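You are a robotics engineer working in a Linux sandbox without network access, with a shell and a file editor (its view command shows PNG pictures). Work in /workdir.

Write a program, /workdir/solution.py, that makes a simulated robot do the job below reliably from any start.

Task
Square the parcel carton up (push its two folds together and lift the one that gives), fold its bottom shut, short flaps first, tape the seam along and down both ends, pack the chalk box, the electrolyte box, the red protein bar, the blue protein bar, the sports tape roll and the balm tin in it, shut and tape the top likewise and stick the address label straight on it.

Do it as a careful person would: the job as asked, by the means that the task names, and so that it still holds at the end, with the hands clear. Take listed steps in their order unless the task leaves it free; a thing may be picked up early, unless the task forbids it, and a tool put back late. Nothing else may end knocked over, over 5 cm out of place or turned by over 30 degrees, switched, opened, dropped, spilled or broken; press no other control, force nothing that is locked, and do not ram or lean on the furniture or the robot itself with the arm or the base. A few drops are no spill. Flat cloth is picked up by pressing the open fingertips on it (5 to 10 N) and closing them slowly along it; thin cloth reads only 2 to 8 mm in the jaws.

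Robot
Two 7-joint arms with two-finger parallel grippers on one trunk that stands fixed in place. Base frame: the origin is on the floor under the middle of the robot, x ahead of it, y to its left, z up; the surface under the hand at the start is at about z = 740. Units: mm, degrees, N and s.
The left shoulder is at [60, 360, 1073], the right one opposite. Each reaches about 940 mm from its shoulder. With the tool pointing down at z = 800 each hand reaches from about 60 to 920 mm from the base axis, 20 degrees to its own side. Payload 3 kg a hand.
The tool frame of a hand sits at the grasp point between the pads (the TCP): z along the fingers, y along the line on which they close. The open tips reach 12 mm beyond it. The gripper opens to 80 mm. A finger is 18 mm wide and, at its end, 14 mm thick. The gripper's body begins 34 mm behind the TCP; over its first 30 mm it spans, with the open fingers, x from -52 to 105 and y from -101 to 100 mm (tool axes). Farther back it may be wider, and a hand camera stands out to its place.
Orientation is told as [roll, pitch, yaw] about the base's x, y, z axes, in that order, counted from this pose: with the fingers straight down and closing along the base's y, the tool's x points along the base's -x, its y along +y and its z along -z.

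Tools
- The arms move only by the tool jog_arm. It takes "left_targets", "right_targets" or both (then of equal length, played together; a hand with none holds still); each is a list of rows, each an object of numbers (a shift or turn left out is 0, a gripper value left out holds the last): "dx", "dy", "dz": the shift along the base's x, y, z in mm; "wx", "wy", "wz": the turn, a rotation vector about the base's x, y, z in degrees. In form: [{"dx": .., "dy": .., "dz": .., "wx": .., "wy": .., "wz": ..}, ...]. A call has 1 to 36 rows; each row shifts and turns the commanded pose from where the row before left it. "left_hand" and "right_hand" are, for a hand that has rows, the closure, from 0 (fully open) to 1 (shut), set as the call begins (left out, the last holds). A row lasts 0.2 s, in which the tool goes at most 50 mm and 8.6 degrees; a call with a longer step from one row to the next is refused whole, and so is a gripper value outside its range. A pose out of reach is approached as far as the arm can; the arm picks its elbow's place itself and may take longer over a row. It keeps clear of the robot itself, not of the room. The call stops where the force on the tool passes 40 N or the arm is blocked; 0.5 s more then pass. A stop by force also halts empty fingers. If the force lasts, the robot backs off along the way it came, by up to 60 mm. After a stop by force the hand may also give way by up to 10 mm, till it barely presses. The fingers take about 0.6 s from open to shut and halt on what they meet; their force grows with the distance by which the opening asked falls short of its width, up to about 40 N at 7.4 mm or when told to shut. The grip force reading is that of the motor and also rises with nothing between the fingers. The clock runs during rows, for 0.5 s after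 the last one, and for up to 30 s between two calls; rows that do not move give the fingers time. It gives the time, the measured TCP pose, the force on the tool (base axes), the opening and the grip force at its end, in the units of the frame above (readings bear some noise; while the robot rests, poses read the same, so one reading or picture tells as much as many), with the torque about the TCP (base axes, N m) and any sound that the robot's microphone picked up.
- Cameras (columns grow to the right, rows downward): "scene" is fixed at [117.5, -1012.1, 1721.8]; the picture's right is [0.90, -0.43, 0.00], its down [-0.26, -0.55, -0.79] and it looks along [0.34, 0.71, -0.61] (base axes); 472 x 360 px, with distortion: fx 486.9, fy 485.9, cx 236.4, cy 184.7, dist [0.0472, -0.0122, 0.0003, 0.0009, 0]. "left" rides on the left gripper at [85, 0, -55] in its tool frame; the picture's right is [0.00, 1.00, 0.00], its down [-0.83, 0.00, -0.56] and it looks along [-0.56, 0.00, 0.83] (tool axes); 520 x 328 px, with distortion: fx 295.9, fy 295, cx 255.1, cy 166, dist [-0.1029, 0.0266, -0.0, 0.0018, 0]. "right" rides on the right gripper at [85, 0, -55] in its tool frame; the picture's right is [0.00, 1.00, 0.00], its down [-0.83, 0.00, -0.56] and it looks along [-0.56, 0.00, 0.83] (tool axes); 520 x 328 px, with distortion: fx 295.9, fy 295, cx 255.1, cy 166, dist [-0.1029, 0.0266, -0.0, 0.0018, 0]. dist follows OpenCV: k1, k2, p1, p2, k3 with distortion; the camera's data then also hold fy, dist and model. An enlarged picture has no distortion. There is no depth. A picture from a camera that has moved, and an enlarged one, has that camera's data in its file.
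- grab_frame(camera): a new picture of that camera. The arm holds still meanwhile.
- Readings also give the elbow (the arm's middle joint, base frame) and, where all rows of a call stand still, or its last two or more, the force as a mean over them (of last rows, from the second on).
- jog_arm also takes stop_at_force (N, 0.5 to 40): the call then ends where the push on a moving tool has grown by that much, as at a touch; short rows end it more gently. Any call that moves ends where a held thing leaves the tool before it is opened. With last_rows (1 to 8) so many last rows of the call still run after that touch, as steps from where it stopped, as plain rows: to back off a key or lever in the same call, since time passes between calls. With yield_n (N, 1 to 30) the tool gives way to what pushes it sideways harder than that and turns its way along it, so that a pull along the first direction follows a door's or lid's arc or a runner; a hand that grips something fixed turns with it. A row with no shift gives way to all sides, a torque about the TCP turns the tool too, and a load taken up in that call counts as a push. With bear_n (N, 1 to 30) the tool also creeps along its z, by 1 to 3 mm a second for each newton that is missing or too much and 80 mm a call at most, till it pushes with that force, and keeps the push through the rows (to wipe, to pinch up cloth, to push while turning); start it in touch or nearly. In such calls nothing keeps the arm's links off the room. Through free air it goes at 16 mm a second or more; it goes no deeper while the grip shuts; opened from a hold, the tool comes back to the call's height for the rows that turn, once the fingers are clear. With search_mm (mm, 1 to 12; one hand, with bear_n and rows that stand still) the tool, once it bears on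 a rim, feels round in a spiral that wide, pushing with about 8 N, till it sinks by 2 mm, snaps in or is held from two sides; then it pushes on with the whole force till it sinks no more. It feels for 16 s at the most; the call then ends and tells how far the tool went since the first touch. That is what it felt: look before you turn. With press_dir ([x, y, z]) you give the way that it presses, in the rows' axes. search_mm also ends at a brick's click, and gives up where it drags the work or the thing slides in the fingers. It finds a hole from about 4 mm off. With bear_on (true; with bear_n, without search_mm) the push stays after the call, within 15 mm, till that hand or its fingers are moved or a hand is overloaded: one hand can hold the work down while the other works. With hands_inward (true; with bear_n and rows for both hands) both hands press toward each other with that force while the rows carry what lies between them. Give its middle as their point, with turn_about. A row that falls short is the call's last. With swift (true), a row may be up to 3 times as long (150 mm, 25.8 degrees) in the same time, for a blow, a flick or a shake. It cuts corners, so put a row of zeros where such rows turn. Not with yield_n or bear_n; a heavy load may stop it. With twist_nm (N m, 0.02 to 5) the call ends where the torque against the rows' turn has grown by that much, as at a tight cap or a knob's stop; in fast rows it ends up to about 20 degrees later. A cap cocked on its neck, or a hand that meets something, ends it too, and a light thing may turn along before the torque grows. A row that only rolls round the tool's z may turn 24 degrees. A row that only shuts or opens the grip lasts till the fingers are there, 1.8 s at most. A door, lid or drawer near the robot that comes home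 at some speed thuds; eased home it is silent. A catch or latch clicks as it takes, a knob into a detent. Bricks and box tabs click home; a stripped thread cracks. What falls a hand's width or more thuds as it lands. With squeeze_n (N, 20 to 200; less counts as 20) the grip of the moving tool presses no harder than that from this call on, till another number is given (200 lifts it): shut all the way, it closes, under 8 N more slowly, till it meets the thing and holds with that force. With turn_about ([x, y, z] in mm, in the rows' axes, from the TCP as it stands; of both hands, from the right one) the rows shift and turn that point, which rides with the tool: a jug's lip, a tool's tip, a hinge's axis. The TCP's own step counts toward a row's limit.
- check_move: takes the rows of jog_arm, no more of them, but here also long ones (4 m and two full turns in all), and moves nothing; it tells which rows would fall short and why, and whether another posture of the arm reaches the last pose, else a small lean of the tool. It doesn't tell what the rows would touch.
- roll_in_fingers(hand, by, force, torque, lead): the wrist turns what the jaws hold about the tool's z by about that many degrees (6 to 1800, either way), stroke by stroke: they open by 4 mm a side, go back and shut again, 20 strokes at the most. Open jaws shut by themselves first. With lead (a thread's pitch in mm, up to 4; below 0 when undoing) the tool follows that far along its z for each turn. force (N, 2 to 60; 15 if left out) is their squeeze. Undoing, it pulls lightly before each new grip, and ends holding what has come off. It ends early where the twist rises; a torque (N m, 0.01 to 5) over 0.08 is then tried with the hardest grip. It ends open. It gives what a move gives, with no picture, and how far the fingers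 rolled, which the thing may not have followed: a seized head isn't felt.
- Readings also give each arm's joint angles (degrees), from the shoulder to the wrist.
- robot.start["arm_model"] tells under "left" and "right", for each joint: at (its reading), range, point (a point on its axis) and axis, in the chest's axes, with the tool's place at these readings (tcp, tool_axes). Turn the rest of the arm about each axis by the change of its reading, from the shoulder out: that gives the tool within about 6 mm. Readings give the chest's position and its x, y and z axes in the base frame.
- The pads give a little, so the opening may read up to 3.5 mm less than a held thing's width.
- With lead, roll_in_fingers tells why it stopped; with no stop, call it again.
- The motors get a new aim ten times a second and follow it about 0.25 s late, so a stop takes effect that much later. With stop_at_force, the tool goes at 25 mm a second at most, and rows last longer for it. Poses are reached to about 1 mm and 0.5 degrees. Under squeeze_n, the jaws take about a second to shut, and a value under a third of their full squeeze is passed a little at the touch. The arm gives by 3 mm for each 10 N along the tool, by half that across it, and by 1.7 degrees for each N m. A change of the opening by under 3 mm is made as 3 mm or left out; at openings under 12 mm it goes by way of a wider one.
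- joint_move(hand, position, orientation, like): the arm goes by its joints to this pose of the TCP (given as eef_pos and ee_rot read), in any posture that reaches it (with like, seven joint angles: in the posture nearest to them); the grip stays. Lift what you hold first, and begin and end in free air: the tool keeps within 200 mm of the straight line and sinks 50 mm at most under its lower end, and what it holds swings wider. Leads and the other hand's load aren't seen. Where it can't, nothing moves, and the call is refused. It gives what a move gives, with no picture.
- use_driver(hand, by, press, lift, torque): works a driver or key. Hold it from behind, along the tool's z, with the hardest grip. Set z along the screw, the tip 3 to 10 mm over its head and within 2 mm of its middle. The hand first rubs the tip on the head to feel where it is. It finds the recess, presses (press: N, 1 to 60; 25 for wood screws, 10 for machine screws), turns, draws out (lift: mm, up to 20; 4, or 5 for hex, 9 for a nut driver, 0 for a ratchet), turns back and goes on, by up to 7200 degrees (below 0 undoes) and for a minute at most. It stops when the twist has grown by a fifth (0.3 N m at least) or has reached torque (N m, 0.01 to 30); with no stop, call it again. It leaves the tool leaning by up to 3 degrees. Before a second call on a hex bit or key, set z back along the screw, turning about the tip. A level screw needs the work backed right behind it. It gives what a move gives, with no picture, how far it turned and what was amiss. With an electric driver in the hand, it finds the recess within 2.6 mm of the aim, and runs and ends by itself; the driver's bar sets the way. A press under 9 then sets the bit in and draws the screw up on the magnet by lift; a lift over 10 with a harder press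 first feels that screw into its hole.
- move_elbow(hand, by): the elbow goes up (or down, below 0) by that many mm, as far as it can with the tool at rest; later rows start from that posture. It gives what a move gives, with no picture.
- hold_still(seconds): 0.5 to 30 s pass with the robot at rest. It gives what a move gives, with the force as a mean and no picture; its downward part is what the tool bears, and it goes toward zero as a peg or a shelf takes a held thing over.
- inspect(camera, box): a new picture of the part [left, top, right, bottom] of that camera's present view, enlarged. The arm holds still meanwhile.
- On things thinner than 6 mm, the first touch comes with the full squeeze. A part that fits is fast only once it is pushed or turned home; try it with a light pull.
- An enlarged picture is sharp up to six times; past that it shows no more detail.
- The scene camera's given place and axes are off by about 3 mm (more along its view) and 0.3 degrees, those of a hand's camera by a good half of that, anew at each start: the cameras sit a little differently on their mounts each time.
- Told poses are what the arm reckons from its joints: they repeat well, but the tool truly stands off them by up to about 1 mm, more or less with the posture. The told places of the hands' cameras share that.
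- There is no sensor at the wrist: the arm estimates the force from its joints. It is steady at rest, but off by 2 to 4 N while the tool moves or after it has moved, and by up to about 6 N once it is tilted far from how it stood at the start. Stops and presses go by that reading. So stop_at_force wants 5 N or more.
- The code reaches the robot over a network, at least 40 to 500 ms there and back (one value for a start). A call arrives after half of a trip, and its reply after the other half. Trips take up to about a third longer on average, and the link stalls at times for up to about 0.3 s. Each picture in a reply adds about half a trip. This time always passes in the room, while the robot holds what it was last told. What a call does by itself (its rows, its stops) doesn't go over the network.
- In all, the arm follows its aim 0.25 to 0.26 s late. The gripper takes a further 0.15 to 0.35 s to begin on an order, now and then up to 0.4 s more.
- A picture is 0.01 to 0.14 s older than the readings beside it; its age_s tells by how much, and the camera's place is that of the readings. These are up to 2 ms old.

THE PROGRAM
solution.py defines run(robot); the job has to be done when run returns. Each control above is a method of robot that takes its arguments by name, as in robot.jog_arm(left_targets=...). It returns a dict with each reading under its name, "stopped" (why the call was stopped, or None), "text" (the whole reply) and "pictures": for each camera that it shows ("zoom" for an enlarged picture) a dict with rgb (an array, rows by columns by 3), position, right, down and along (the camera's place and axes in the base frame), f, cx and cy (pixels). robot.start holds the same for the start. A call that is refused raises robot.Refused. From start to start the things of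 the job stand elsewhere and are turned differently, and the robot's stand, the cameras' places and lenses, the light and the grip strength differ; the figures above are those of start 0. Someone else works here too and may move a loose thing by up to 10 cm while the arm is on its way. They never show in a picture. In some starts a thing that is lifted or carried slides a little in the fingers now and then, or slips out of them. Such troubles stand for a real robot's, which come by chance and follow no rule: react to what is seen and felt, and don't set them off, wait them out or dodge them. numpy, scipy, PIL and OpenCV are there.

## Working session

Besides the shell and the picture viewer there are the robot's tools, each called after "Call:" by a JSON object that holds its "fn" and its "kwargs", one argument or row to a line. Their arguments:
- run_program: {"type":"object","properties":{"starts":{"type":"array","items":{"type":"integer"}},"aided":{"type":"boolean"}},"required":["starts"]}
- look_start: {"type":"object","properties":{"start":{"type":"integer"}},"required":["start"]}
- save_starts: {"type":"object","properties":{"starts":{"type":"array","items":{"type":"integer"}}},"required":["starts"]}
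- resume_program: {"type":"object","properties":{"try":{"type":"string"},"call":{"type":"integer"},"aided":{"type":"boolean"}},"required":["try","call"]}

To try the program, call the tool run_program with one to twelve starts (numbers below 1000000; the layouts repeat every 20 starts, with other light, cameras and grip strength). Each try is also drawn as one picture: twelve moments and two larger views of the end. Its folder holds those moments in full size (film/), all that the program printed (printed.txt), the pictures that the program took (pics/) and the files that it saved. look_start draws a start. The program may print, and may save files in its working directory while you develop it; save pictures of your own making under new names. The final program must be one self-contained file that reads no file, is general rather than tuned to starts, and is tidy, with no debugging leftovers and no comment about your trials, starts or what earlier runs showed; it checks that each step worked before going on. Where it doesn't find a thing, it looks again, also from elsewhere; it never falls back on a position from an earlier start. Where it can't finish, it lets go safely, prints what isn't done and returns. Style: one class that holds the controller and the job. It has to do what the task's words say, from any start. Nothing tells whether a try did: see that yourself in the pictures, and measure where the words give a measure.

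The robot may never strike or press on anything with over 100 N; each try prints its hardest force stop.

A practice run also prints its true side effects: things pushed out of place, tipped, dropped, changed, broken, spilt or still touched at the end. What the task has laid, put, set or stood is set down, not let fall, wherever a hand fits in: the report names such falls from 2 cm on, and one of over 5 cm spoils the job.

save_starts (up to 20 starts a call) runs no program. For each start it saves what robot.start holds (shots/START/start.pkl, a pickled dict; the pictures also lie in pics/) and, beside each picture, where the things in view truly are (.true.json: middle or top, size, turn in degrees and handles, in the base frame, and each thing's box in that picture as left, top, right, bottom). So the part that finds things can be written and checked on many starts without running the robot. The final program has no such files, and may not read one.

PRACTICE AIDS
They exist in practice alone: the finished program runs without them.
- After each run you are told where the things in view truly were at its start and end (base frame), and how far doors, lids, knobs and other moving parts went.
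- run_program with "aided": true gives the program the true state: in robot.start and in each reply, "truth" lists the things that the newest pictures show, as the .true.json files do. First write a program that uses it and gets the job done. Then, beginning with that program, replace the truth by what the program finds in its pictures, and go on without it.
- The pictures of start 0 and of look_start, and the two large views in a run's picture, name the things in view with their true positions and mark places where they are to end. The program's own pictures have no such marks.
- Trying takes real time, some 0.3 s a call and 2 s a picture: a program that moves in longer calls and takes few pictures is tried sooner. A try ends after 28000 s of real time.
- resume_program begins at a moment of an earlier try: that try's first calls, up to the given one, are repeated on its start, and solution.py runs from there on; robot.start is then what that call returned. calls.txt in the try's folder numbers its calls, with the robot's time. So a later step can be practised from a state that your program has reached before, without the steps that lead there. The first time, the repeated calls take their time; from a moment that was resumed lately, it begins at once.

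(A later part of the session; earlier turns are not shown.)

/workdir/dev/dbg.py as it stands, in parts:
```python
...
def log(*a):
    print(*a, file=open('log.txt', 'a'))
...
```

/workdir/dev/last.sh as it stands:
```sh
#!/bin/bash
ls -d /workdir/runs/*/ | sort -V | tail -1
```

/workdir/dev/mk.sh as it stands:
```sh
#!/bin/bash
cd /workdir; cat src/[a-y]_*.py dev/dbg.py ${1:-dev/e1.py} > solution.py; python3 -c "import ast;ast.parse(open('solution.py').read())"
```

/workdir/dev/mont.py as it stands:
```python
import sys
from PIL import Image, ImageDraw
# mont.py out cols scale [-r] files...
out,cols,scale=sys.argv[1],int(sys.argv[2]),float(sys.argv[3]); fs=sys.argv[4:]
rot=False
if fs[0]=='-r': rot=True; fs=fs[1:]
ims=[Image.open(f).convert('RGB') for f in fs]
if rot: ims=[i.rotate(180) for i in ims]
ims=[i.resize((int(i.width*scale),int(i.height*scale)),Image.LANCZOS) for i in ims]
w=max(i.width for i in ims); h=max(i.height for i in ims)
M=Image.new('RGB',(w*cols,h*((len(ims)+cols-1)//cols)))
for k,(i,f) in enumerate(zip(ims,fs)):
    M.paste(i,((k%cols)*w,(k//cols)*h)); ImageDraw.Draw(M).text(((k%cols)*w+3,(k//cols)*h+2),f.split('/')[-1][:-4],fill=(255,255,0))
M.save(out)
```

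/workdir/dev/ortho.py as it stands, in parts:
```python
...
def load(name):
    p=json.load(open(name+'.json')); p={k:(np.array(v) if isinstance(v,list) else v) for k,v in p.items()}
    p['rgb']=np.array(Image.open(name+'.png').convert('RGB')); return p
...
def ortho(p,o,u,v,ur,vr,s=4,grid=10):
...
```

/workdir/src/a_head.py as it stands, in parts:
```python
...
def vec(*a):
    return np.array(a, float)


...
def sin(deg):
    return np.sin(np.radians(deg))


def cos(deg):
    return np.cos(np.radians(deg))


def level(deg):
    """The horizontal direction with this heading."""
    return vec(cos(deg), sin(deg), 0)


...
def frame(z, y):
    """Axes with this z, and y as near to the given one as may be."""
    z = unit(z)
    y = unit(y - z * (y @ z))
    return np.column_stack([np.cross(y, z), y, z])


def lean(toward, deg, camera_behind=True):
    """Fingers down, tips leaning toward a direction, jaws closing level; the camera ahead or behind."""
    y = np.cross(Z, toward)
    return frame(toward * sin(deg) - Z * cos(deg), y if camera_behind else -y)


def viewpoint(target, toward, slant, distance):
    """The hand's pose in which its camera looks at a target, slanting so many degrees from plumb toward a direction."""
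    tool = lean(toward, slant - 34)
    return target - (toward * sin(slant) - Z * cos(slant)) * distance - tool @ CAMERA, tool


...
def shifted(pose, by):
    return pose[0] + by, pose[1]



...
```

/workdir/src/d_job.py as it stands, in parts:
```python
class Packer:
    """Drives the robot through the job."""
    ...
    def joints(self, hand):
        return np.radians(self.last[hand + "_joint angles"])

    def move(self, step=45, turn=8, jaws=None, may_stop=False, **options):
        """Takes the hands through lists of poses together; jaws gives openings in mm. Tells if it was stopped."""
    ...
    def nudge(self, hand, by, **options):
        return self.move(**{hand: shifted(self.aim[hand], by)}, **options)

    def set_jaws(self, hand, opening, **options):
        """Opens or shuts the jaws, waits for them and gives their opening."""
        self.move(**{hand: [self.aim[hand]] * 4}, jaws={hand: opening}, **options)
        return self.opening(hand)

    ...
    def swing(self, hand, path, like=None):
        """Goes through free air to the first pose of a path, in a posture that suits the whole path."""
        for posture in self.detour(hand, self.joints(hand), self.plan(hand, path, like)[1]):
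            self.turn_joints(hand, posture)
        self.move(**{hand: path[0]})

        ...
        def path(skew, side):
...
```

```bash
cd $(/workdir/dev/last.sh) && python3 /workdir/dev/mont.py /tmp/m.png 3 1.1 t01* t02* t09* t10* t11* t1[78]*; cat ../064_start24/log.txt ../066_start24/log.txt | grep -v "^      " | sed 's/ [a-z]*=-\?[0-9]*//g' | cut -c1-200 | tail -22
```

```text
gripped t282 [434, -51, 876] -64.0 90 L [0,-3,15] o64.9 m28 R [0,-1,2] T[-0.06,0.21,0.04] o22.0 m13
lifted t287 [434, -51, 876] -64.0 90 L [1,-2,14] o64.9 m28 R [0,0,-5] T[0.03,0.2,0.01] o22.0 m5
swing-80 t287 [434, -51, 876] -64.0 90 L [1,-2,14] o64.9 m28 R [0,0,-5] T[0.03,0.2,0.01] o22.0 m5
before t305 [434, -51, 876] -64.0 90 L [0,-3,15] o64.9 m28 R [2,-3,-5] T[0.25,0.0,0.22] o22.0 m25
wall t308 [434, -51, 877] -64.0 90 L [0,-2,15] o65.1 m28 R [5,-8,-6] T[-0.34,-0.21,0.44] o22.0 m25
up t311 [434, -50, 877] -64.0 90 L [-1,0,15] o65.1 m28 R [3,-6,-6] T[-0.41,-0.44,0.1] o22.0 m29 heard: rip, rip
edge t314 [434, -51, 876] -64.0 90 L [1,-3,14] o65.1 m28 R [3,-4,2] T[0.47,0.39,0.32] o22.0 m30 heard: rip
top t318 [434, -51, 876] -64.0 90 L [0,-1,15] o65.1 m28 R [1,-3,2] T[0.51,0.24,0.25] o22.0 m30 heard: rip, rip
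brace t325 [434, -50, 876] -64.0 90 L [-2,1,14] o66.0 m65 R [1,-2,4] T[0.46,0.27,0.13] o22.0 m29
TROUBLE stopped in row 8 (right hand): the force on the tool passed its limit at 41 N (the readings are from after the stop); the commanded pose is now the measured one
x t328 [435, -51, 876] -64.0 90 L [-1,1,6] o65.8 m65 R [1,-2,0] T[0.48,0.21,0.08] o22.0 m30 heard: rip
brace t327 [435, -50, 876] -64.0 90 L [-5,3,23] o66.0 m55 R [2,-2,2] T[0.48,0.25,0.19] o22.0 m29
end t332 [435, -50, 876] -64.0 90 L [-4,3,23] o66.0 m55 R [1,0,2] T[-0.15,0.1,0.17] o22.0 m48 heard: rip, rip, rip
corner t335 [436, -51, 876] -64.0 90 L [-3,2,22] o66.0 m55 R [0,2,-2] T[0.79,0.65,0.14] o22.0 m47 heard: rip
down t338 [436, -51, 876] -64.0 90 L [-2,2,22] o66.0 m55 R [0,3,-2] T[0.73,0.64,0.09] o22.0 m44 heard: rip
cut40 t340 [436, -51, 876] -64.0 90 L [-3,1,22] o66.0 m55 R [-2,4,-4] T[0.85,0.39,-0.08] o22.0 m37 heard: snap
cut30 t342 [436, -52, 876] -64.0 90 L [-2,0,22] o66.0 m55 R [-3,6,-2] T[0.89,0.47,-0.04] o22.0 m29
cut20 t345 [436, -52, 876] -64.0 90 L [-2,0,21] o66.0 m55 R [-3,10,9] T[0.98,0.6,0.04] o22.2 m21
away t347 [436, -52, 876] -64.0 90 L [-2,-1,21] o66.0 m55 R [0,-2,-4] T[0.37,0.09,0.13] o22.2 m27
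off t350 [436, -52, 876] -64.0 90 L [-2,0,22] o66.0 m55 R [0,-2,-5] T[0.4,0.0,0.11] o22.0 m40
leftend t361 [437, -51, 876] -64.0 90 L [0,-1,1] o66.0 m15 R [1,-1,-5] T[0.26,0.15,0.02] o22.0 m37
topview t365 [437, -51, 876] -64.0 90 L [-2,1,0] o66.0 m69 R [0,-1,-5] T[0.35,0.06,0.08] o22.0 m37Traceback (most recent call last):
  File "/workdir/dev/mont.py", line 7, in <module>
    ims=[Image.open(f).convert('RGB') for f in fs]
         ~~~~~~~~~~^^^
    raise UnidentifiedImageError(msg)
PIL.UnidentifiedImageError: cannot identify image file 't01_short.json'
```

View /tmp/m.png

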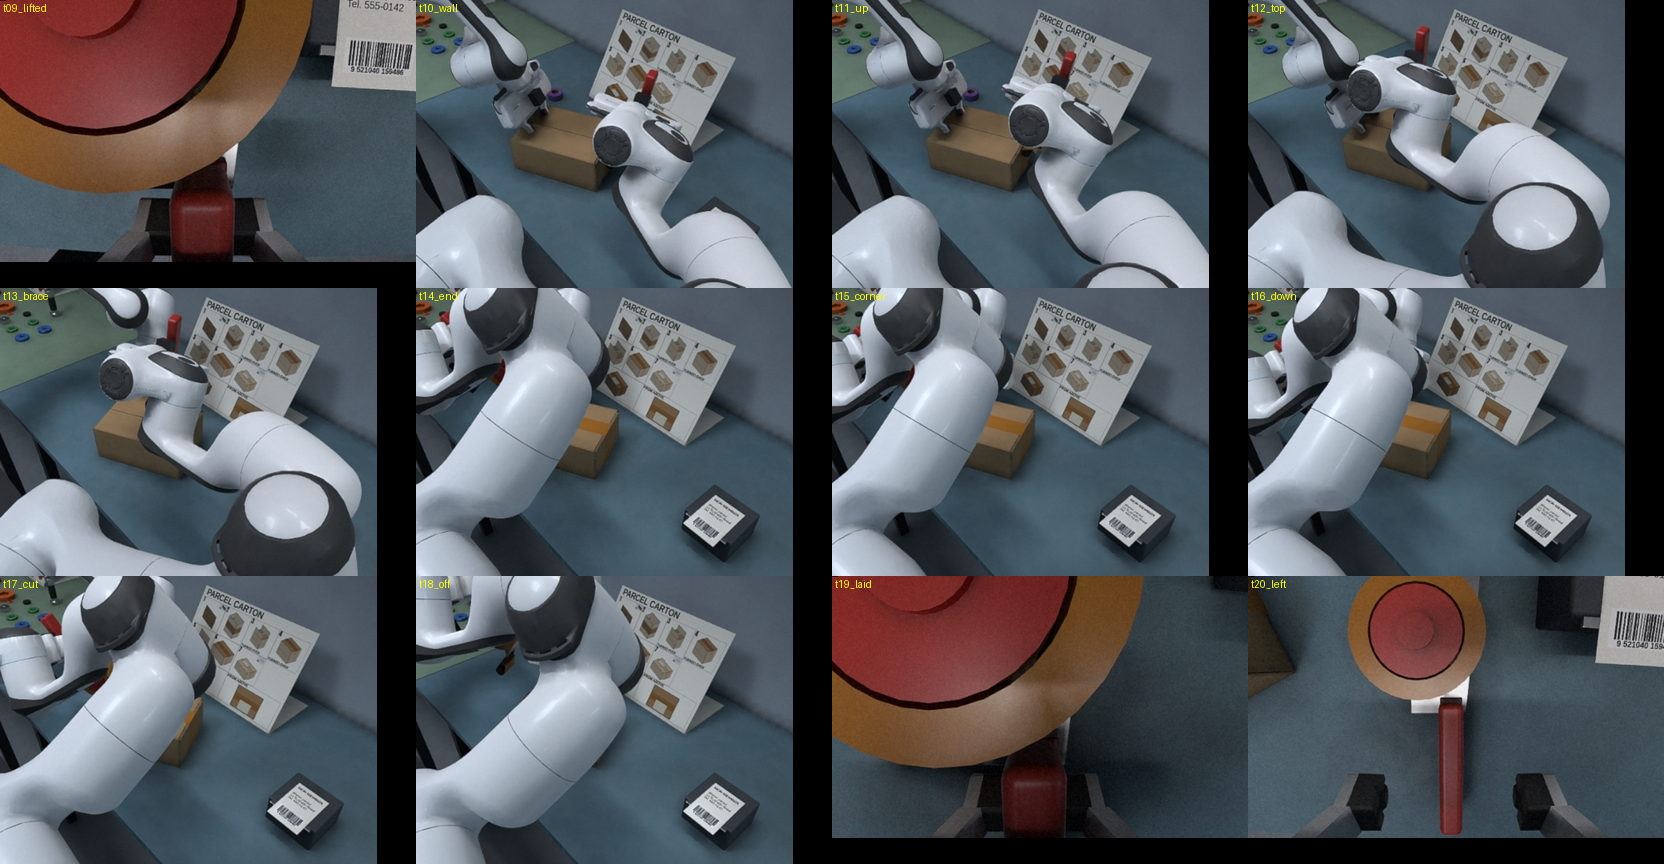

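```bash
cd /workdir/runs/073_start24 && python3 /workdir/dev/mont.py /tmp/m.png 3 1.1 t01*.png t02*.png film/00*.png ../072_start24/t17*.png ../072_start24/t20*.png ../072_start24/t24*.png; head -c 600 printed.txt; ls film | head -3
```

```text
00_455s.png
01_505s.png
02_592s.png
```

View /tmp/m.png

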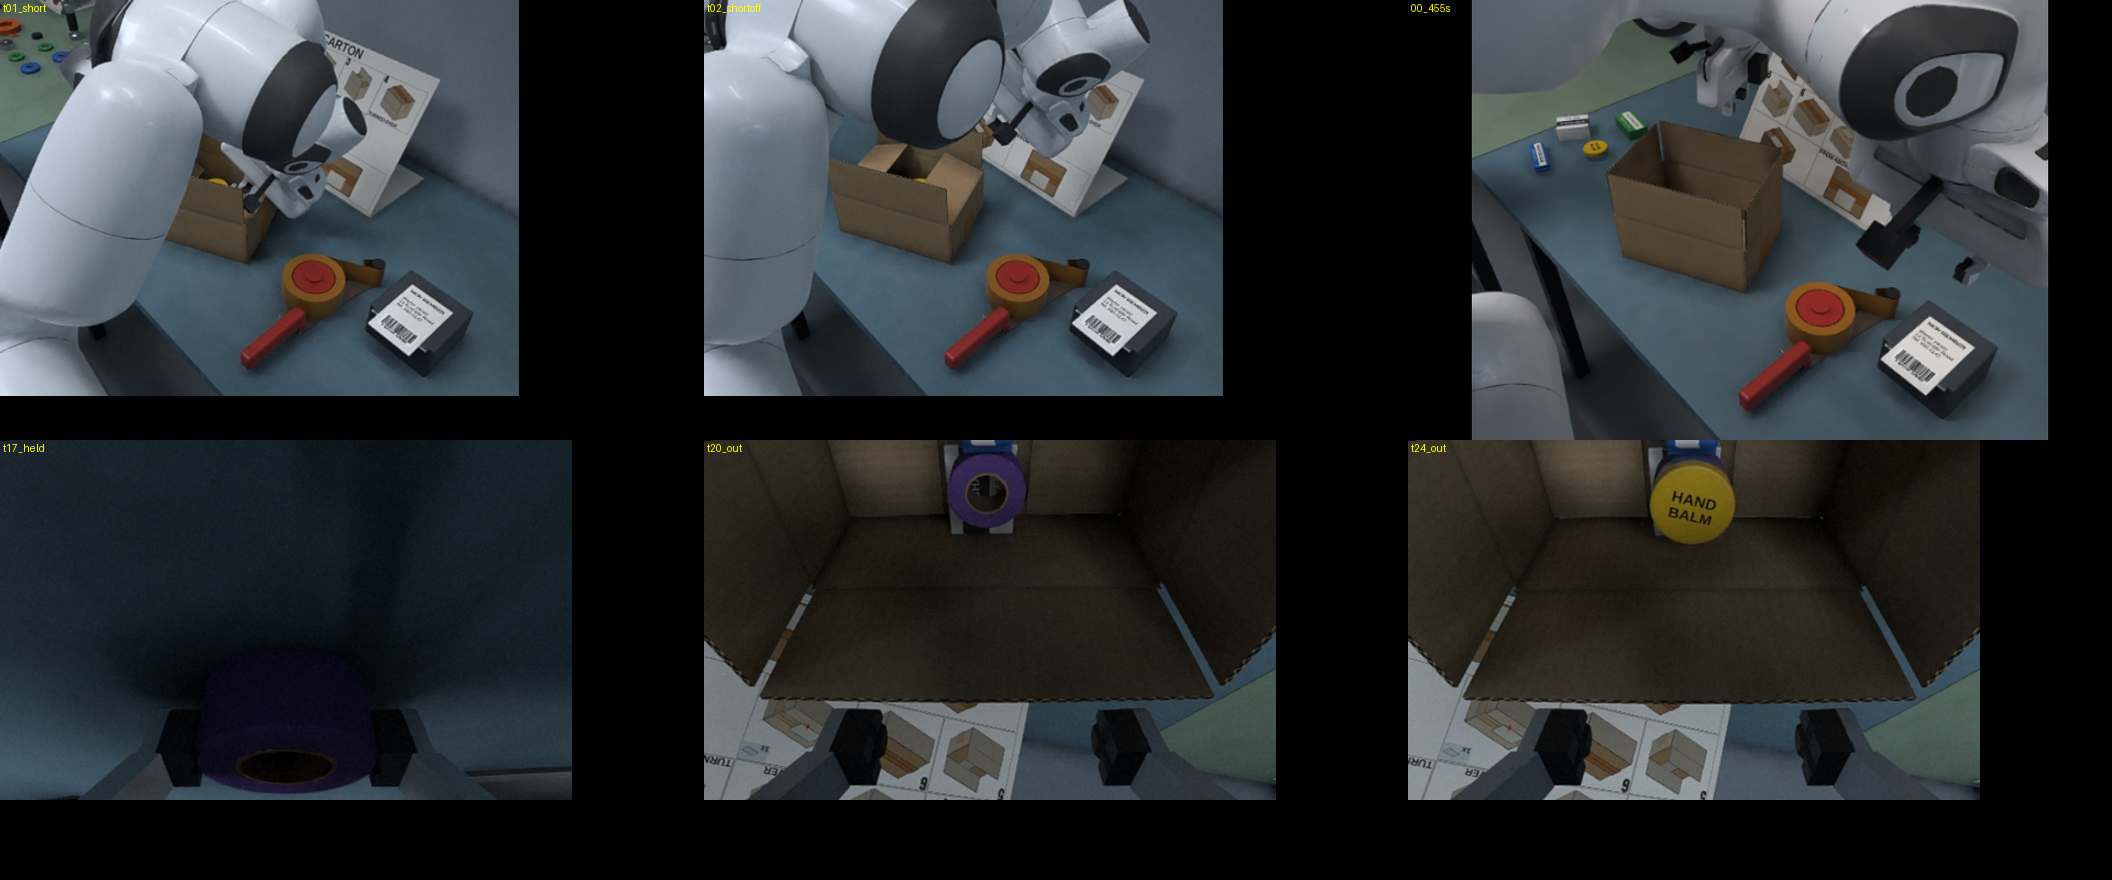

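```bash
cd /workdir
cat > dev/e1.py <<'E'
def run(robot):
    b=Packer(robot); c=vec(513,-13,740); s=level(116.8); b.centre=c; b.height=105; far=np.cross(s,Z)
    try:
        b.swing('right',[viewpoint(c-s*123+Z*60,s,50,240)]); b.trace('rightend','right')
        b.swing('right',[viewpoint(vec(530,-465,812),X,45,170)]); b.trace('label','right')
        b.swing('right',[viewpoint(vec(535,-465,805),Y,75,220)]); b.trace('labelside','right'); log(b.T.get('address label'), b.T.get('label feeder'))
        b.swing('left',[viewpoint(c+s*123+Z*60,-s,50,240)]); b.trace('leftend','left')
        b.swing('left',[viewpoint(c+Z*105,far,15,330)]); b.trace('topview','left'); log([t for n,t in b.T.items() if 'carton' not in n])
    except Trouble as t: log('TROUBLE',t); b.trace('x')
E
dev/mk.sh; tail -1 runs/073_start24/calls.txt
```

```text
420 932.1 s grab_frame
```

Call:
{"fn": "resume_program", "kwargs": {
  "try": "073_start24",
  "call": 420,
  "aided": true
}}

```text
start 24: the program ran to its end; ended at 959 s after 15 calls; force stops 0; side effects: chalk box was let fall 2 cm into its place; picture: runs/074_start24/film.png
truly, at the start (base frame, mm): parcel carton middle [488.0, 65.0, 742.0], turned -90.0 degrees; chalk box middle [519.0, 475.0, 757.0], turned 150.0 degrees; parcel carton inside top [443.0, 65.0, 828.0], turned -90.0 degrees; electrolyte box middle [626.0, 402.0, 753.0], turned -99.0 degrees; red protein bar middle [570.0, 239.0, 749.0], turned -102.0 degrees; blue protein bar middle [410.0, 431.0, 749.0], turned -109.0 degrees; sports tape roll middle [677.0, 268.0, 752.0], turned -38.0 degrees; balm tin middle [513.0, 369.0, 751.0], turned -104.0 degrees; address label middle [563.0, -465.0, 815.0], turned -90.0 degrees; parcel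 carton back top flap middle [582.0, -105.0, 752.0], turned to 0.0 degrees (shut 90.0, open 0.0); parcel carton back wall middle [488.0, -105.0, 752.0], turned to 178.0 degrees (shut 90.0, open 0.0); parcel carton front top flap middle [582.0, 65.0, 742.0], turned to 0.0 degrees (shut 90.0, open 0.0); parcel carton left top flap middle [578.0, 100.0, 749.0], turned to 0.0 degrees (shut 90.0, open 0.0); parcel carton left wall middle [488.0, 100.0, 749.0], turned to 2.0 degrees (shut 90.0, open 0.0); parcel carton right wall middle [488.0, -140.0, 745.0], turned to 2.0 degrees (shut 90.0, open 0.0); parcel carton back bottom flap middle [394.0, -105.0, 752.0], turned to 0.0 degrees (shut 90.0, open 0.0)
truly, at the end (base frame, mm): parcel carton middle [591.0, 26.0, 792.0], turned -63.0 degrees; sports tape roll middle [671.0, 257.0, 752.0], turned -74.0 degrees; address label middle [563.0, -465.0, 815.0], turned -90.0 degrees; label feeder middle [589.0, -465.0, 777.0], turned -90.0 degrees; parcel carton back top flap middle [474.0, -33.0, 843.0], turned to 90.2 degrees (shut 90.0, open 0.0); parcel carton front top flap middle [552.0, 7.0, 843.0], turned to 90.3 degrees (shut 90.0, open 0.0); parcel carton left top flap middle [478.0, 57.0, 839.0], turned to 90.0 degrees (shut 90.0, open 0.0); parcel carton right top flap middle [549.0, -83.0, 839.0], turned to 90.0 degrees (shut 90.0, open 0.0); red tape gun middle [489.0, -306.0, 769.0], turned 2.0 degrees; parcel carton back wall middle [436.0, -52.0, 792.0], turned to 90.1 degrees (shut 90.0, open 0.0); parcel carton left wall middle [458.0, 96.0, 792.0], turned to 89.9 degrees (shut 90.0, open 0.0); parcel carton right wall middle [568.0, -122.0, 792.0], turned to 89.9 degrees (shut 90.0, open 0.0); leaflet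 middle [857.0, -25.0, 873.0], turned -90.0 degrees
truly, parts that move: parcel carton back top flap turns from 90 (shut) to 0 (open) degrees: 0 at the start, -2.7 to 90.3 on the way, 90.2 at the end; parcel carton back wall turns from 90 (shut) to 0 (open) degrees: 178 at the start, 90.1 to 178 on the way, 90.1 at the end; parcel carton front top flap turns from 90 (shut) to 0 (open) degrees: 0 at the start, -0.6 to 90.3 on the way, 90.3 at the end; parcel carton left top flap turns from 90 (shut) to 0 (open) degrees: 0 at the start, 0 to 120.2 on the way, 90 at the end; parcel carton left wall turns from 90 (shut) to 0 (open) degrees: 2 at the start, 2 to 89.9 on the way, 89.9 at the end; parcel carton right wall turns from 90 (shut) to 0 (open) degrees: 2 at the start, 2 to 89.9 on the way, 89.9 at the end; parcel carton back bottom flap turns from 90 (shut) to 0 (open) degrees: 0 at the start, 0 to 0 on the way, 0 at the end; parcel carton right top flap turns from 90 (shut) to 0 (open) degrees: 0 at the start, 0 to 120.2 on the way, 90 at the end
```

```bash
cd $(/workdir/dev/last.sh) && cat log.txt | sed 's/ [a-z]*=-\?[0-9]*//g' | cut -c1-600; python3 /workdir/dev/mont.py /tmp/m.png 3 1.1 t*.png
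```

```text
rightend t937 [591, 26, 792] -63.0 90 L [0,-2,0] o66.2 m35 R [-1,-2,-1] o56.1 m55
label t942 [591, 26, 792] -63.0 90 L [0,-2,0] o66.2 m35 R [0,-2,1] o56.1 m21
labelside t948 [591, 26, 792] -63.0 90  L [0,0,0] o66.2 m35 R [-1,-4,-2] o56.1 m59
{'name': 'address label', 'centre': [563.0, -465.0, 815.0], 'size': [76.0, 114.0, 0.0], 'yaw': -90.0, 'tilt': 0, 'foot_top_z': [814.0, 816.0]} {'name': 'label feeder', 'centre': [589.0, -465.0, 777.0], 'size': [120.0, 118.0, 75.0], 'yaw': -90.0, 'tilt': 0, 'foot_top_z': [740.0, 815.0]}
leftend t952 [591, 26, 792] -63.0 90 L [1,-1,1] o66.2 m15 R [0,-3,-3] o56.1 m59
topview t958 [591, 26, 792] -63.0 90 L [-1,-2,1] o66.2 m52 R [1,-2,-1] o56.1 m59
[{'name': 'sports tape roll', 'centre': [671.0, 257.0, 752.0], 'size': [52.0, 52.0, 25.0], 'yaw': -74.0, 'tilt': 0, 'foot_top_z': [740.0, 765.0]}, {'name': 'address label', 'centre': [563.0, -465.0, 815.0], 'size': [76.0, 114.0, 0.0], 'yaw': -90.0, 'tilt': 0, 'foot_top_z': [814.0, 816.0]}, {'name': 'label feeder', 'centre': [589.0, -465.0, 777.0], 'size': [120.0, 118.0, 75.0], 'yaw': -90.0, 'tilt': 0, 'foot_top_z': [740.0, 815.0]}, {'name': 'red tape gun', 'centre': [489.0, -306.0, 769.0], 'size': [307.0, 125.0, 58.0], 'yaw': 2.0, 'tilt': 0, 'foot_top_z': [740.0, 798.0], 'handles': [[396.0, -3
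```

View /tmp/m.png

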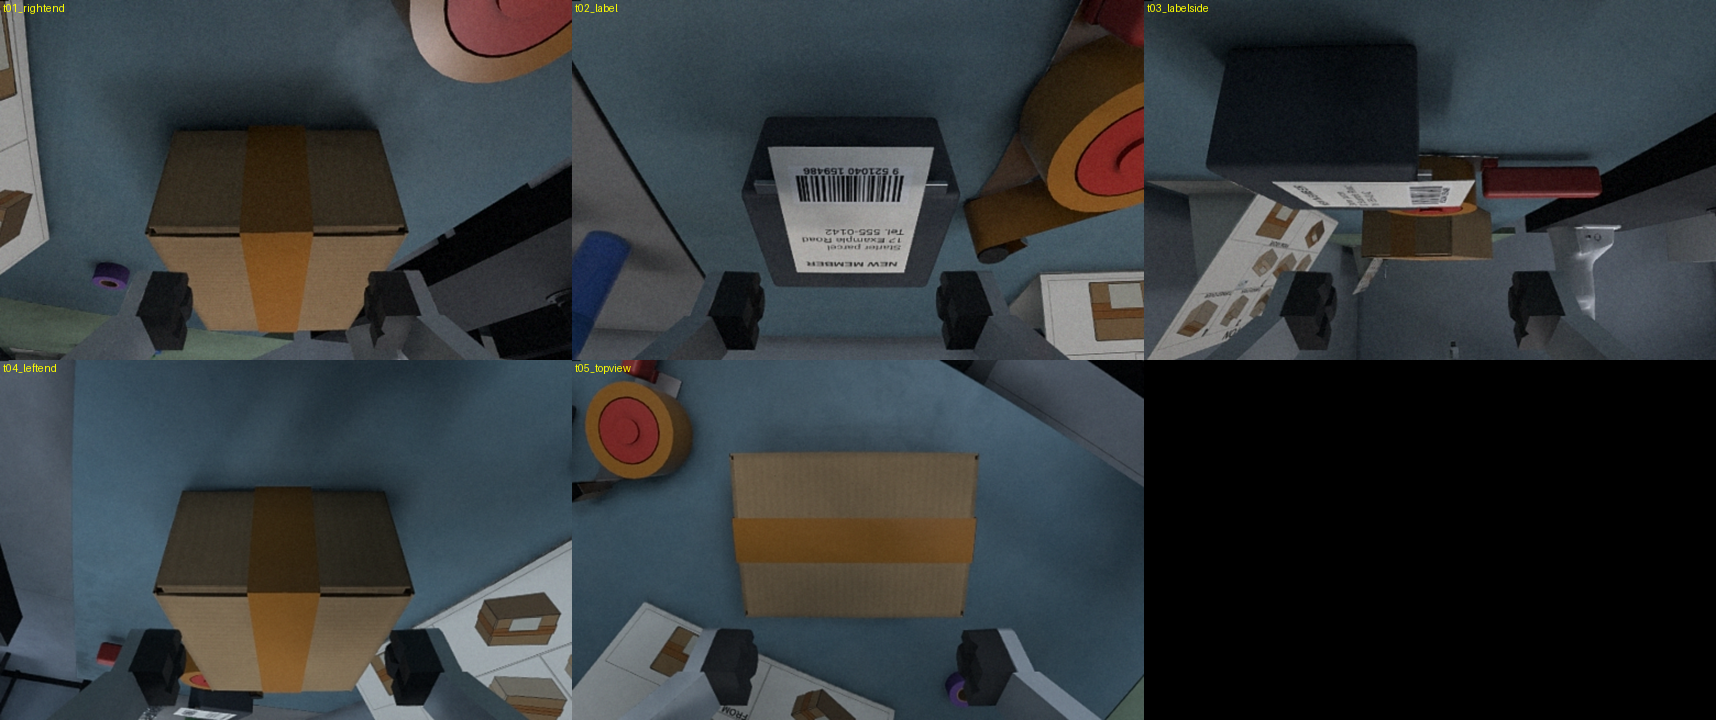

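```bash
cd /workdir && cat > /tmp/o.py <<'E'
import sys; sys.path.insert(0,'dev')
from ortho import *
s=np.array([np.cos(np.radians(116)),np.sin(np.radians(116)),0]); far=np.cross(s,[0,0,1.]); Z=np.array([0,0,1.]); c=np.array([513.3,-12.7,740])
a=ortho(load('runs/073_start24/t02_shortoff'),c-s*123.3,far,Z,(-60,60),(-5,115),s=4)
s=np.array([np.cos(np.radians(116.8)),np.sin(np.radians(116.8)),0]); far=np.cross(s,[0,0,1.]);c=np.array([513.3,-13,740])
def br(p): p['rgb']=np.clip(p['rgb']*2.5,0,255).astype(np.uint8); return p
b=ortho(br(load('runs/074_start24/t01_rightend')),c-s*123.3,far,Z,(-60,60),(-5,115),s=4,grid=0)
d=ortho(br(load('runs/074_start24/t04_leftend')),c+s*123.3,far,Z,(-60,60),(-5,115),s=4,grid=0)
Image.fromarray(np.hstack([a,b,d])).save('/tmp/m.png')
E
python3 /tmp/o.py
```

```text
(no output)
```

View /tmp/m.png

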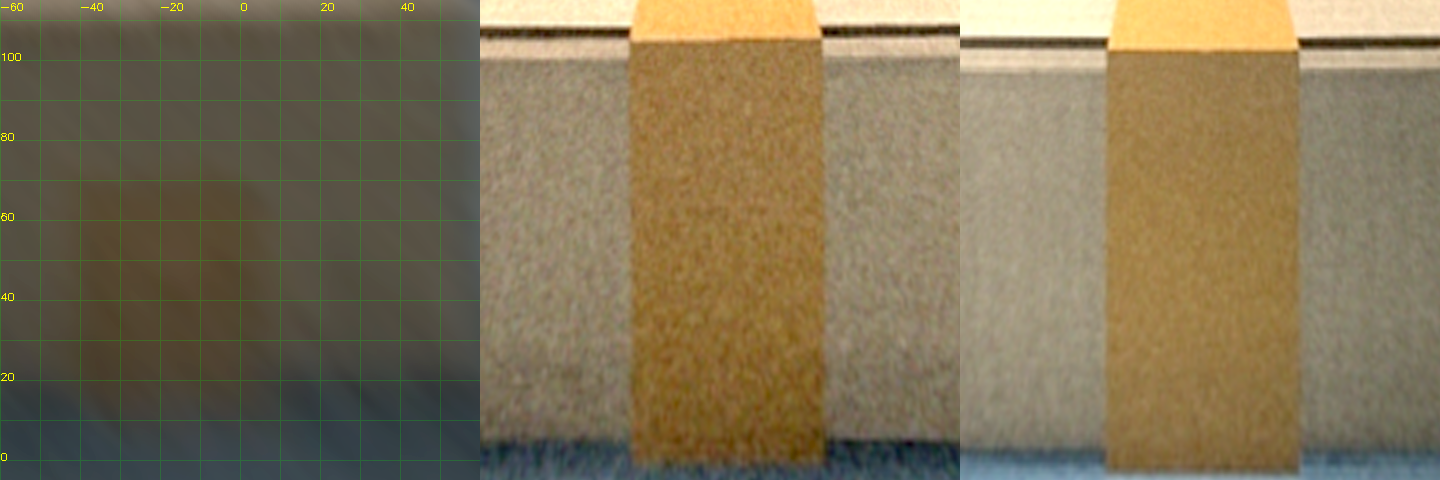

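```bash
cd /workdir
sed -i 's/-55, /-48, /g' src/d_job.py
cat > dev/e1.py <<'E'
def run(robot):
    b=Packer(robot); c=vec(513,-13,740); s=level(116.8); b.centre=c; b.height=105; far=np.cross(s,Z)
    def lab():
        t=b.T.get('address label'); log('     ',t and (t['centre'],t['size'],t['yaw'],t['tilt'],t['foot_top_z']))
    try:
        d=X; edge=vec(506,-465,815); pitch=35
        tool=frame(d*cos(pitch)-Z*sin(pitch),Z)
        grip=edge+d*13-tool[:,2]*12,tool
        b.set_jaws('right',36)
        b.swing('right',[shifted(grip,-d*50+Z*60),shifted(grip,-d*40),grip,shifted(grip,Z*150)])
        b.move(right=shifted(grip,-d*40)); b.move(right=grip,step=8); b.trace('at'); lab()
        b.set_jaws('right',0); b.trace('shut'); lab()
        for k in range(6):
            b.nudge('right',Z*20-d*4,step=5); b.trace('up%d'%k); lab()
        b.trace('hang','right'); lab()
    except Trouble as t: log('TROUBLE',t); b.trace('x')
E
dev/mk.sh
```

```text
(no output)
```

Call:
{"fn": "resume_program", "kwargs": {
  "try": "073_start24",
  "call": 420,
  "aided": true
}}

```text
start 24: the program ran to its end; ended at 963 s after 21 calls; force stops 0; side effects: member label is still touched; chalk box was let fall 2 cm into its place; picture: runs/075_start24/film.png
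truly, at the start (base frame, mm): parcel carton middle [488.0, 65.0, 742.0], turned -90.0 degrees; chalk box middle [519.0, 475.0, 757.0], turned 150.0 degrees; parcel carton inside top [443.0, 65.0, 828.0], turned -90.0 degrees; electrolyte box middle [626.0, 402.0, 753.0], turned -99.0 degrees; red protein bar middle [570.0, 239.0, 749.0], turned -102.0 degrees; blue protein bar middle [410.0, 431.0, 749.0], turned -109.0 degrees; sports tape roll middle [677.0, 268.0, 752.0], turned -38.0 degrees; balm tin middle [513.0, 369.0, 751.0], turned -104.0 degrees; address label middle [563.0, -465.0, 815.0], turned -90.0 degrees; parcel carton back top flap middle [582.0, -105.0, 752.0], turned to 0.0 degrees (shut 90.0, open 0.0); parcel carton back wall middle [488.0, -105.0, 752.0], turned to 178.0 degrees (shut 90.0, open 0.0); parcel carton front top flap middle [582.0, 65.0, 742.0], turned to 0.0 degrees (shut 90.0, open 0.0); parcel carton left top flap middle [578.0, 100.0, 749.0], turned to 0.0 degrees (shut 90.0, open 0.0); parcel carton left wall middle [488.0, 100.0, 749.0], turned to 2.0 degrees (shut 90.0, open 0.0); parcel carton right wall middle [488.0, -140.0, 745.0], turned to 2.0 degrees (shut 90.0, open 0.0); parcel carton back bottom flap middle [394.0, -105.0, 752.0], turned to 0.0 degrees (shut 90.0, open 0.0)
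truly, at the end (base frame, mm): parcel carton middle [591.0, 26.0, 792.0], turned -63.0 degrees; sports tape roll middle [671.0, 257.0, 752.0], turned -74.0 degrees; address label middle [525.0, -465.0, 903.0], turned -90.0 degrees; label feeder middle [589.0, -465.0, 777.0], turned -90.0 degrees; red tape gun middle [489.0, -306.0, 769.0], turned 2.0 degrees; whisk ball middle [498.0, -728.0, 757.0], turned -90.0 degrees; green shaker cup middle [613.0, -778.0, 817.0], turned -90.0 degrees; blue shaker cup middle [703.0, -733.0, 817.0], turned -90.0 degrees; parcel carton right wall middle [568.0, -122.0, 792.0], turned to 89.9 degrees (shut 90.0, open 0.0); parcel carton right top flap middle [549.0, -83.0, 839.0], turned to 90.0 degrees (shut 90.0, open 0.0); parcel carton back wall middle [436.0, -52.0, 792.0], turned to 90.1 degrees (shut 90.0, open 0.0); parcel carton back top flap middle [474.0, -33.0, 843.0], turned to 90.2 degrees (shut 90.0, open 0.0); red shaker cup middle [713.0, -828.0, 817.0], turned -90.0 degrees
truly, parts that move: parcel carton back top flap turns from 90 (shut) to 0 (open) degrees: 0 at the start, 0 to 90.2 on the way, 90.2 at the end; parcel carton back wall turns from 90 (shut) to 0 (open) degrees: 178 at the start, 90.1 to 178 on the way, 90.1 at the end; parcel carton front top flap turns from 90 (shut) to 0 (open) degrees: 0 at the start, 0 to 90.3 on the way, 90.3 at the end; parcel carton left top flap turns from 90 (shut) to 0 (open) degrees: 0 at the start, 0 to 90 on the way, 90 at the end; parcel carton left wall turns from 90 (shut) to 0 (open) degrees: 2 at the start, 2 to 89.9 on the way, 89.9 at the end; parcel carton right wall turns from 90 (shut) to 0 (open) degrees: 2 at the start, 2 to 89.9 on the way, 89.9 at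 the end; parcel carton back bottom flap turns from 90 (shut) to 0 (open) degrees: 0 at the start, 0 to 0 on the way, 0 at the end; parcel carton right top flap turns from 90 (shut) to 0 (open) degrees: 90 at the start, 90 to 90 on the way, 90 at the end
```

```bash
cd $(/workdir/dev/last.sh) && cat log.txt | sed 's/ [a-z]*=-\?[0-9]*//g; s/ \[591.*R \[/ R [/' | cut -c1-300; python3 /workdir/dev/mont.py /tmp/m.png 3 1 t*.png
```

```text
at t945 R [-1,-1,0] o36.1 m5
      ([563.0, -465.0, 815.0], [76.0, 114.0, 0.0], -90.0, 0, [814.0, 816.0])
shut t948 R [-1,0,16] o3.1 m5
      ([564.0, -465.0, 822.0], [76.0, 114.0, 0.0], -90.0, 0, [815.0, 829.0])
up0 t950 R [0,-1,-1] o0.2 m6
      ([558.0, -465.0, 829.0], [76.0, 114.0, 0.0], -90.0, 8, [815.0, 843.0])
up1 t952 R [-1,-1,-1] o0.2 m7
      ([552.0, -465.0, 839.0], [76.0, 114.0, 0.0], -90.0, 25, [815.0, 863.0])
up2 t955 R [0,0,-2] o0.2 m8
      ([543.0, -465.0, 849.0], [76.0, 114.0, 0.0], -90.0, 38, [815.0, 883.0])
up3 t957 R [0,-1,0] o0.2 m10
      ([533.0, -465.0, 863.0], [76.0, 114.0, 0.0], -90.0, 47, [824.0, 903.0])
up4 t960 R [1,-2,0] o0.2 m11
      ([529.0, -465.0, 884.0], [76.0, 114.0, 0.0], -90.0, 47, [844.0, 923.0])
up5 t962 R [0,0,-2] o0.2 m13
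      ([525.0, -465.0, 903.0], [76.0, 114.0, 0.0], -90.0, 47, [864.0, 943.0])
hang t962 R [0,0,-2] o0.2 m13
      ([525.0, -465.0, 903.0], [76.0, 114.0, 0.0], -90.0, 47, [864.0, 943.0])
```

View /tmp/m.png

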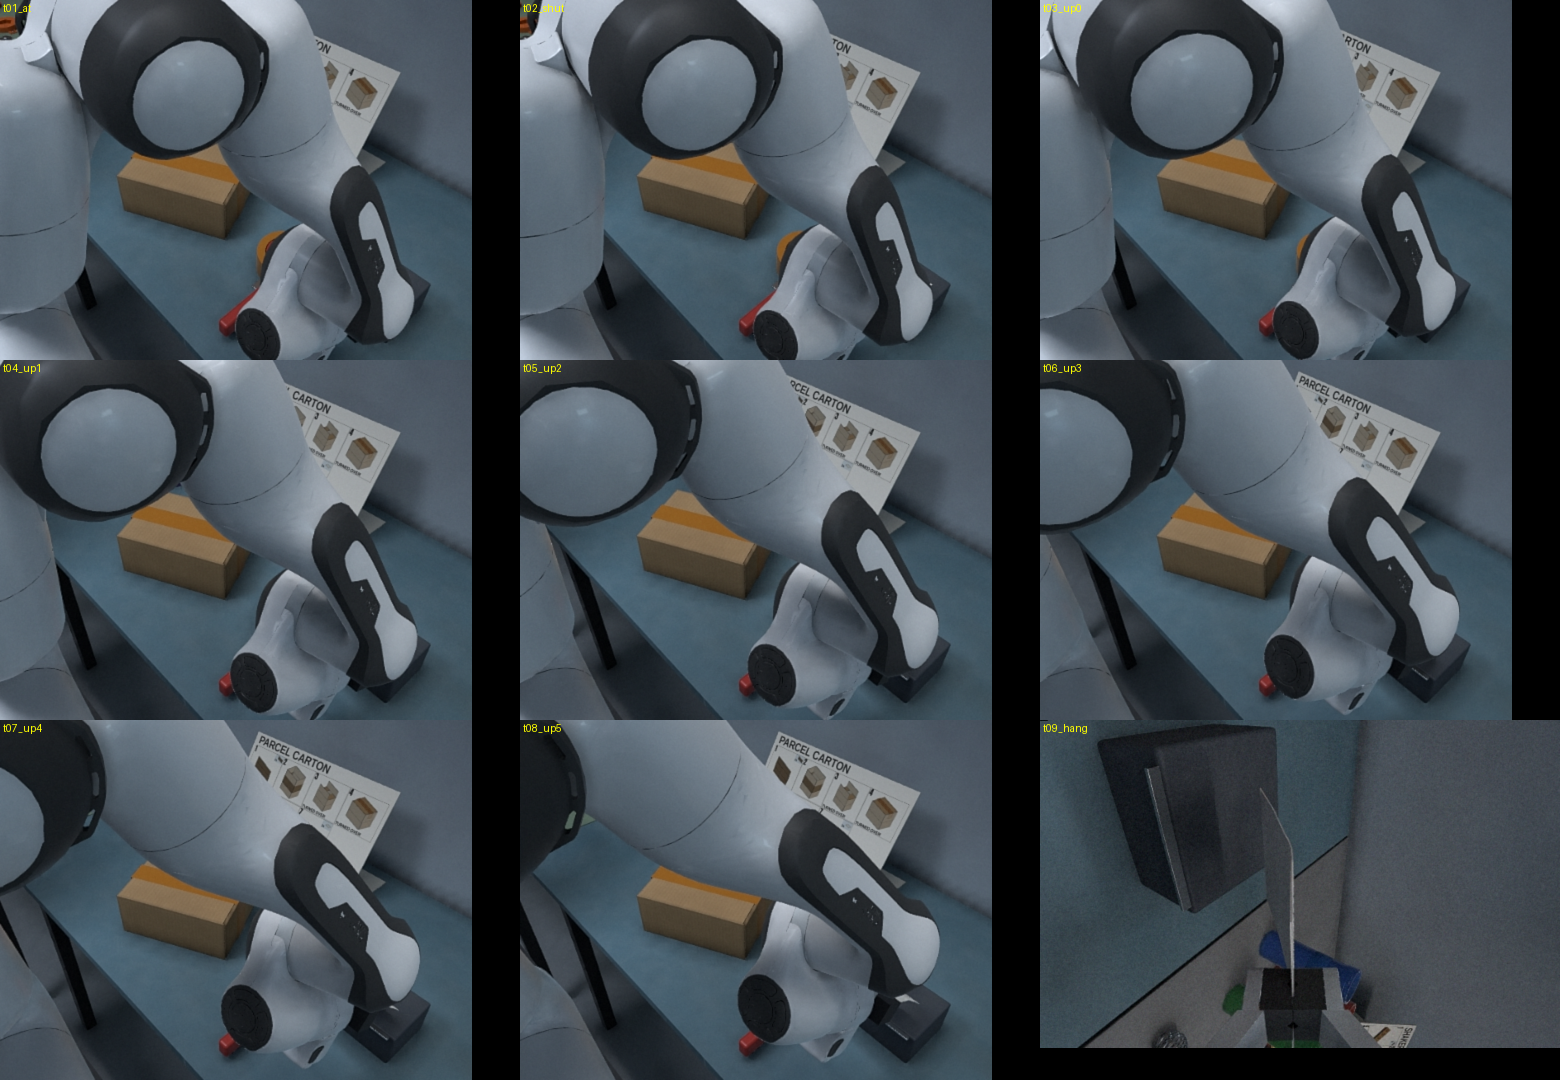

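```bash
cd /workdir
cat > dev/e1.py <<'E'
def run(robot):
    b=Packer(robot); c=vec(513,-13,740); s=level(116.8); b.centre=c; b.height=105; far=np.cross(s,Z)
    def lab():
        t=b.T.get('address label')
        if t: d=vec(*t['centre'])-c; log('     ',round(d@s,1),round(d@far,1),t['centre'][2],t['yaw'],t['tilt'],t['foot_top_z'])
    try:
        mid=c-far*44+Z*105; end=mid+s*57
        def hold(h,pitch=40):
            return end-s*np.interp(h,[34,50,70,85,200],[103,98,86,73.5,73.5])+Z*h,frame(s*cos(pitch)-Z*sin(pitch),Z)
        def wipe(a,h): return mid+s*a+Z*(14.9+h),lean(-s,30)
        b.load['right']=np.array([[0,-10,80,45.]])
        b.swing('right',[hold(130),hold(85),hold(34)]); log(np.degrees(b.joints('right')).round())
        b.set_jaws('left',30); b.swing('left',[wipe(130,90),wipe(45,0),wipe(-50,0)])
        b.trace('over','left'); lab()
        for h in (85,70,50,34):
            b.move(right=hold(h),step=6); b.trace('h%d'%h,'left'); lab()
        b.move(left=wipe(52,15)); b.move(left=wipe(52,-2.5),step=3); b.trace('press','left'); lab()
        b.move(left=wipe(25,-2.5),step=5); b.trace('wipe','left'); lab()
        b.set_jaws('right',16); b.trace('open','right'); lab()
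        for k in range(4):
            b.nudge('right',-s*8+Z*2,step=3); b.trace('back','right'); lab()
    except Trouble as t: log('TROUBLE',t); b.trace('x')
E
dev/mk.sh; tail -1 runs/075_start24/calls.txt
```

```text
441 963.0 s grab_frame
```

Call:
{"fn": "resume_program", "kwargs": {
  "try": "075_start24",
  "call": 441,
  "aided": true
}}

```text
start 24: the program ran to its end; ended at 1003 s after 29 calls; force stops 0; side effects: member label is still touched; chalk box was let fall 2 cm into its place; picture: runs/076_start24/film.png
truly, at the start (base frame, mm): parcel carton middle [488.0, 65.0, 742.0], turned -90.0 degrees; chalk box middle [519.0, 475.0, 757.0], turned 150.0 degrees; parcel carton inside top [443.0, 65.0, 828.0], turned -90.0 degrees; electrolyte box middle [626.0, 402.0, 753.0], turned -99.0 degrees; red protein bar middle [570.0, 239.0, 749.0], turned -102.0 degrees; blue protein bar middle [410.0, 431.0, 749.0], turned -109.0 degrees; sports tape roll middle [677.0, 268.0, 752.0], turned -38.0 degrees; balm tin middle [513.0, 369.0, 751.0], turned -104.0 degrees; address label middle [563.0, -465.0, 815.0], turned -90.0 degrees; parcel carton back top flap middle [582.0, -105.0, 752.0], turned to 0.0 degrees (shut 90.0, open 0.0); parcel carton back wall middle [488.0, -105.0, 752.0], turned to 178.0 degrees (shut 90.0, open 0.0); parcel carton front top flap middle [582.0, 65.0, 742.0], turned to 0.0 degrees (shut 90.0, open 0.0); parcel carton left top flap middle [578.0, 100.0, 749.0], turned to 0.0 degrees (shut 90.0, open 0.0); parcel carton left wall middle [488.0, 100.0, 749.0], turned to 2.0 degrees (shut 90.0, open 0.0); parcel carton right wall middle [488.0, -140.0, 745.0], turned to 2.0 degrees (shut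 90.0, open 0.0); parcel carton back bottom flap middle [394.0, -105.0, 752.0], turned to 0.0 degrees (shut 90.0, open 0.0)
truly, at the end (base frame, mm): sports tape roll middle [671.0, 257.0, 752.0], turned -74.0 degrees; address label middle [475.0, -34.0, 847.0], turned 26.0 degrees; parcel carton back top flap middle [477.0, -36.0, 843.0], turned to 90.2 degrees (shut 90.0, open 0.0); parcel carton right top flap middle [551.0, -86.0, 839.0], turned to 90.0 degrees (shut 90.0, open 0.0); parcel carton back wall middle [439.0, -55.0, 792.0], turned to 90.1 degrees (shut 90.0, open 0.0); parcel carton front top flap middle [555.0, 4.0, 843.0], turned to 90.2 degrees (shut 90.0, open 0.0); parcel carton right wall middle [571.0, -125.0, 792.0], turned to 89.9 degrees (shut 90.0, open 0.0); red tape gun middle [489.0, -306.0, 769.0], turned 2.0 degrees; leaflet middle [857.0, -25.0, 873.0], turned -90.0 degrees; label feeder middle [589.0, -465.0, 777.0], turned -90.0 degrees
truly, parts that move: parcel carton back top flap turns from 90 (shut) to 0 (open) degrees: 0 at the start, 0 to 90.2 on the way, 90.2 at the end; parcel carton back wall turns from 90 (shut) to 0 (open) degrees: 178 at the start, 90.1 to 178 on the way, 90.1 at the end; parcel carton front top flap turns from 90 (shut) to 0 (open) degrees: 0 at the start, 0 to 90.3 on the way, 90.2 at the end; parcel carton left top flap turns from 90 (shut) to 0 (open) degrees: 0 at the start, 0 to 90 on the way, 90 at the end; parcel carton left wall turns from 90 (shut) to 0 (open) degrees: 2 at the start, 2 to 89.9 on the way, 89.9 at the end; parcel carton right wall turns from 90 (shut) to 0 (open) degrees: 2 at the start, 2 to 89.9 on the way, 89.9 at the end; parcel carton back bottom flap turns from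 90 (shut) to 0 (open) degrees: 0 at the start, 0 to 0 on the way, 0 at the end; parcel carton right top flap turns from 90 (shut) to 0 (open) degrees: 90 at the start, 90 to 90 on the way, 90 at the end
```

```bash
cd $(/workdir/dev/last.sh) && cat log.txt | sed 's/ [a-z]*=-\?[0-9]*//g' | cut -c1-300; python3 /workdir/dev/mont.py /tmp/m.png 4 0.8 t*.png
```

```text
[ 22.   8.   1. 128.  58.  64. -40.]
over t976 [591, 26, 792] -63.0 90 L [0,-4,0] o31.2 m18 R [1,-2,-2] o0.2 m46
      21.6 -42.8 933.0 26.0 51 [890.0, 975.0]
h85 t979 [591, 26, 792] -63.0 90 L [0,-4,0] o31.2 m18 R [0,-2,0] o0.2 m45
      22.1 -43.7 888.0 26.0 51 [846.0, 931.0]
h70 t981 [591, 26, 792] -63.0 90 L [0,-3,0] o31.2 m18 R [0,-2,-1] o0.2 m46
      15.4 -43.8 880.0 26.0 39 [844.0, 916.0]
h50 t983 [591, 26, 792] -63.0 90 L [0,-4,0] o31.2 m18 R [0,-2,-2] o0.2 m47
      9.6 -43.3 870.0 26.0 26 [844.0, 895.0]
h34 t985 [591, 26, 792] -63.0 90 L [0,-4,0] o31.2 m18 R [1,-3,-2] o0.2 m47
      6.0 -42.9 862.0 27.0 14 [844.0, 880.0]
press t989 [] None None L [-2,-2,6] o31.2 m39 R [1,-3,-2] o0.2 m47
      6.0 -42.9 862.0 26.0 15 [845.0, 880.0]
wipe t992 [] None None L [-4,5,11] o31.5 m38 R [2,-6,0] o0.2 m47
      3.8 -42.9 863.0 26.0 17 [845.0, 881.0]
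open t995 [] None None L [-4,3,10] o31.5 m38 R [0,-1,-2] o16.3 m47
      0.6 -43.4 860.0 26.0 21 [845.0, 875.0]
back t997 [] None None L [-4,3,10] o31.5 m38 R [-1,0,-2] o16.3 m47
      0.6 -43.4 858.0 26.0 14 [844.0, 872.0]
back t999 [] None None L [-3,3,10] o31.5 m38 R [-1,0,-2] o16.3 m48
      -1.6 -43.4 847.0 26.0 6 [844.0, 850.0]
back t1001 [] None None L [-4,3,10] o31.5 m38 R [-1,-1,-3] o16.3 m48
      -1.6 -43.4 847.0 26.0 5 [844.0, 849.0]
back t1002 [] None None L [-4,3,10] o31.5 m38 R [-2,0,-2] o16.3 m48
      -1.6 -43.4 847.0 26.0 5 [844.0, 849.0]
```

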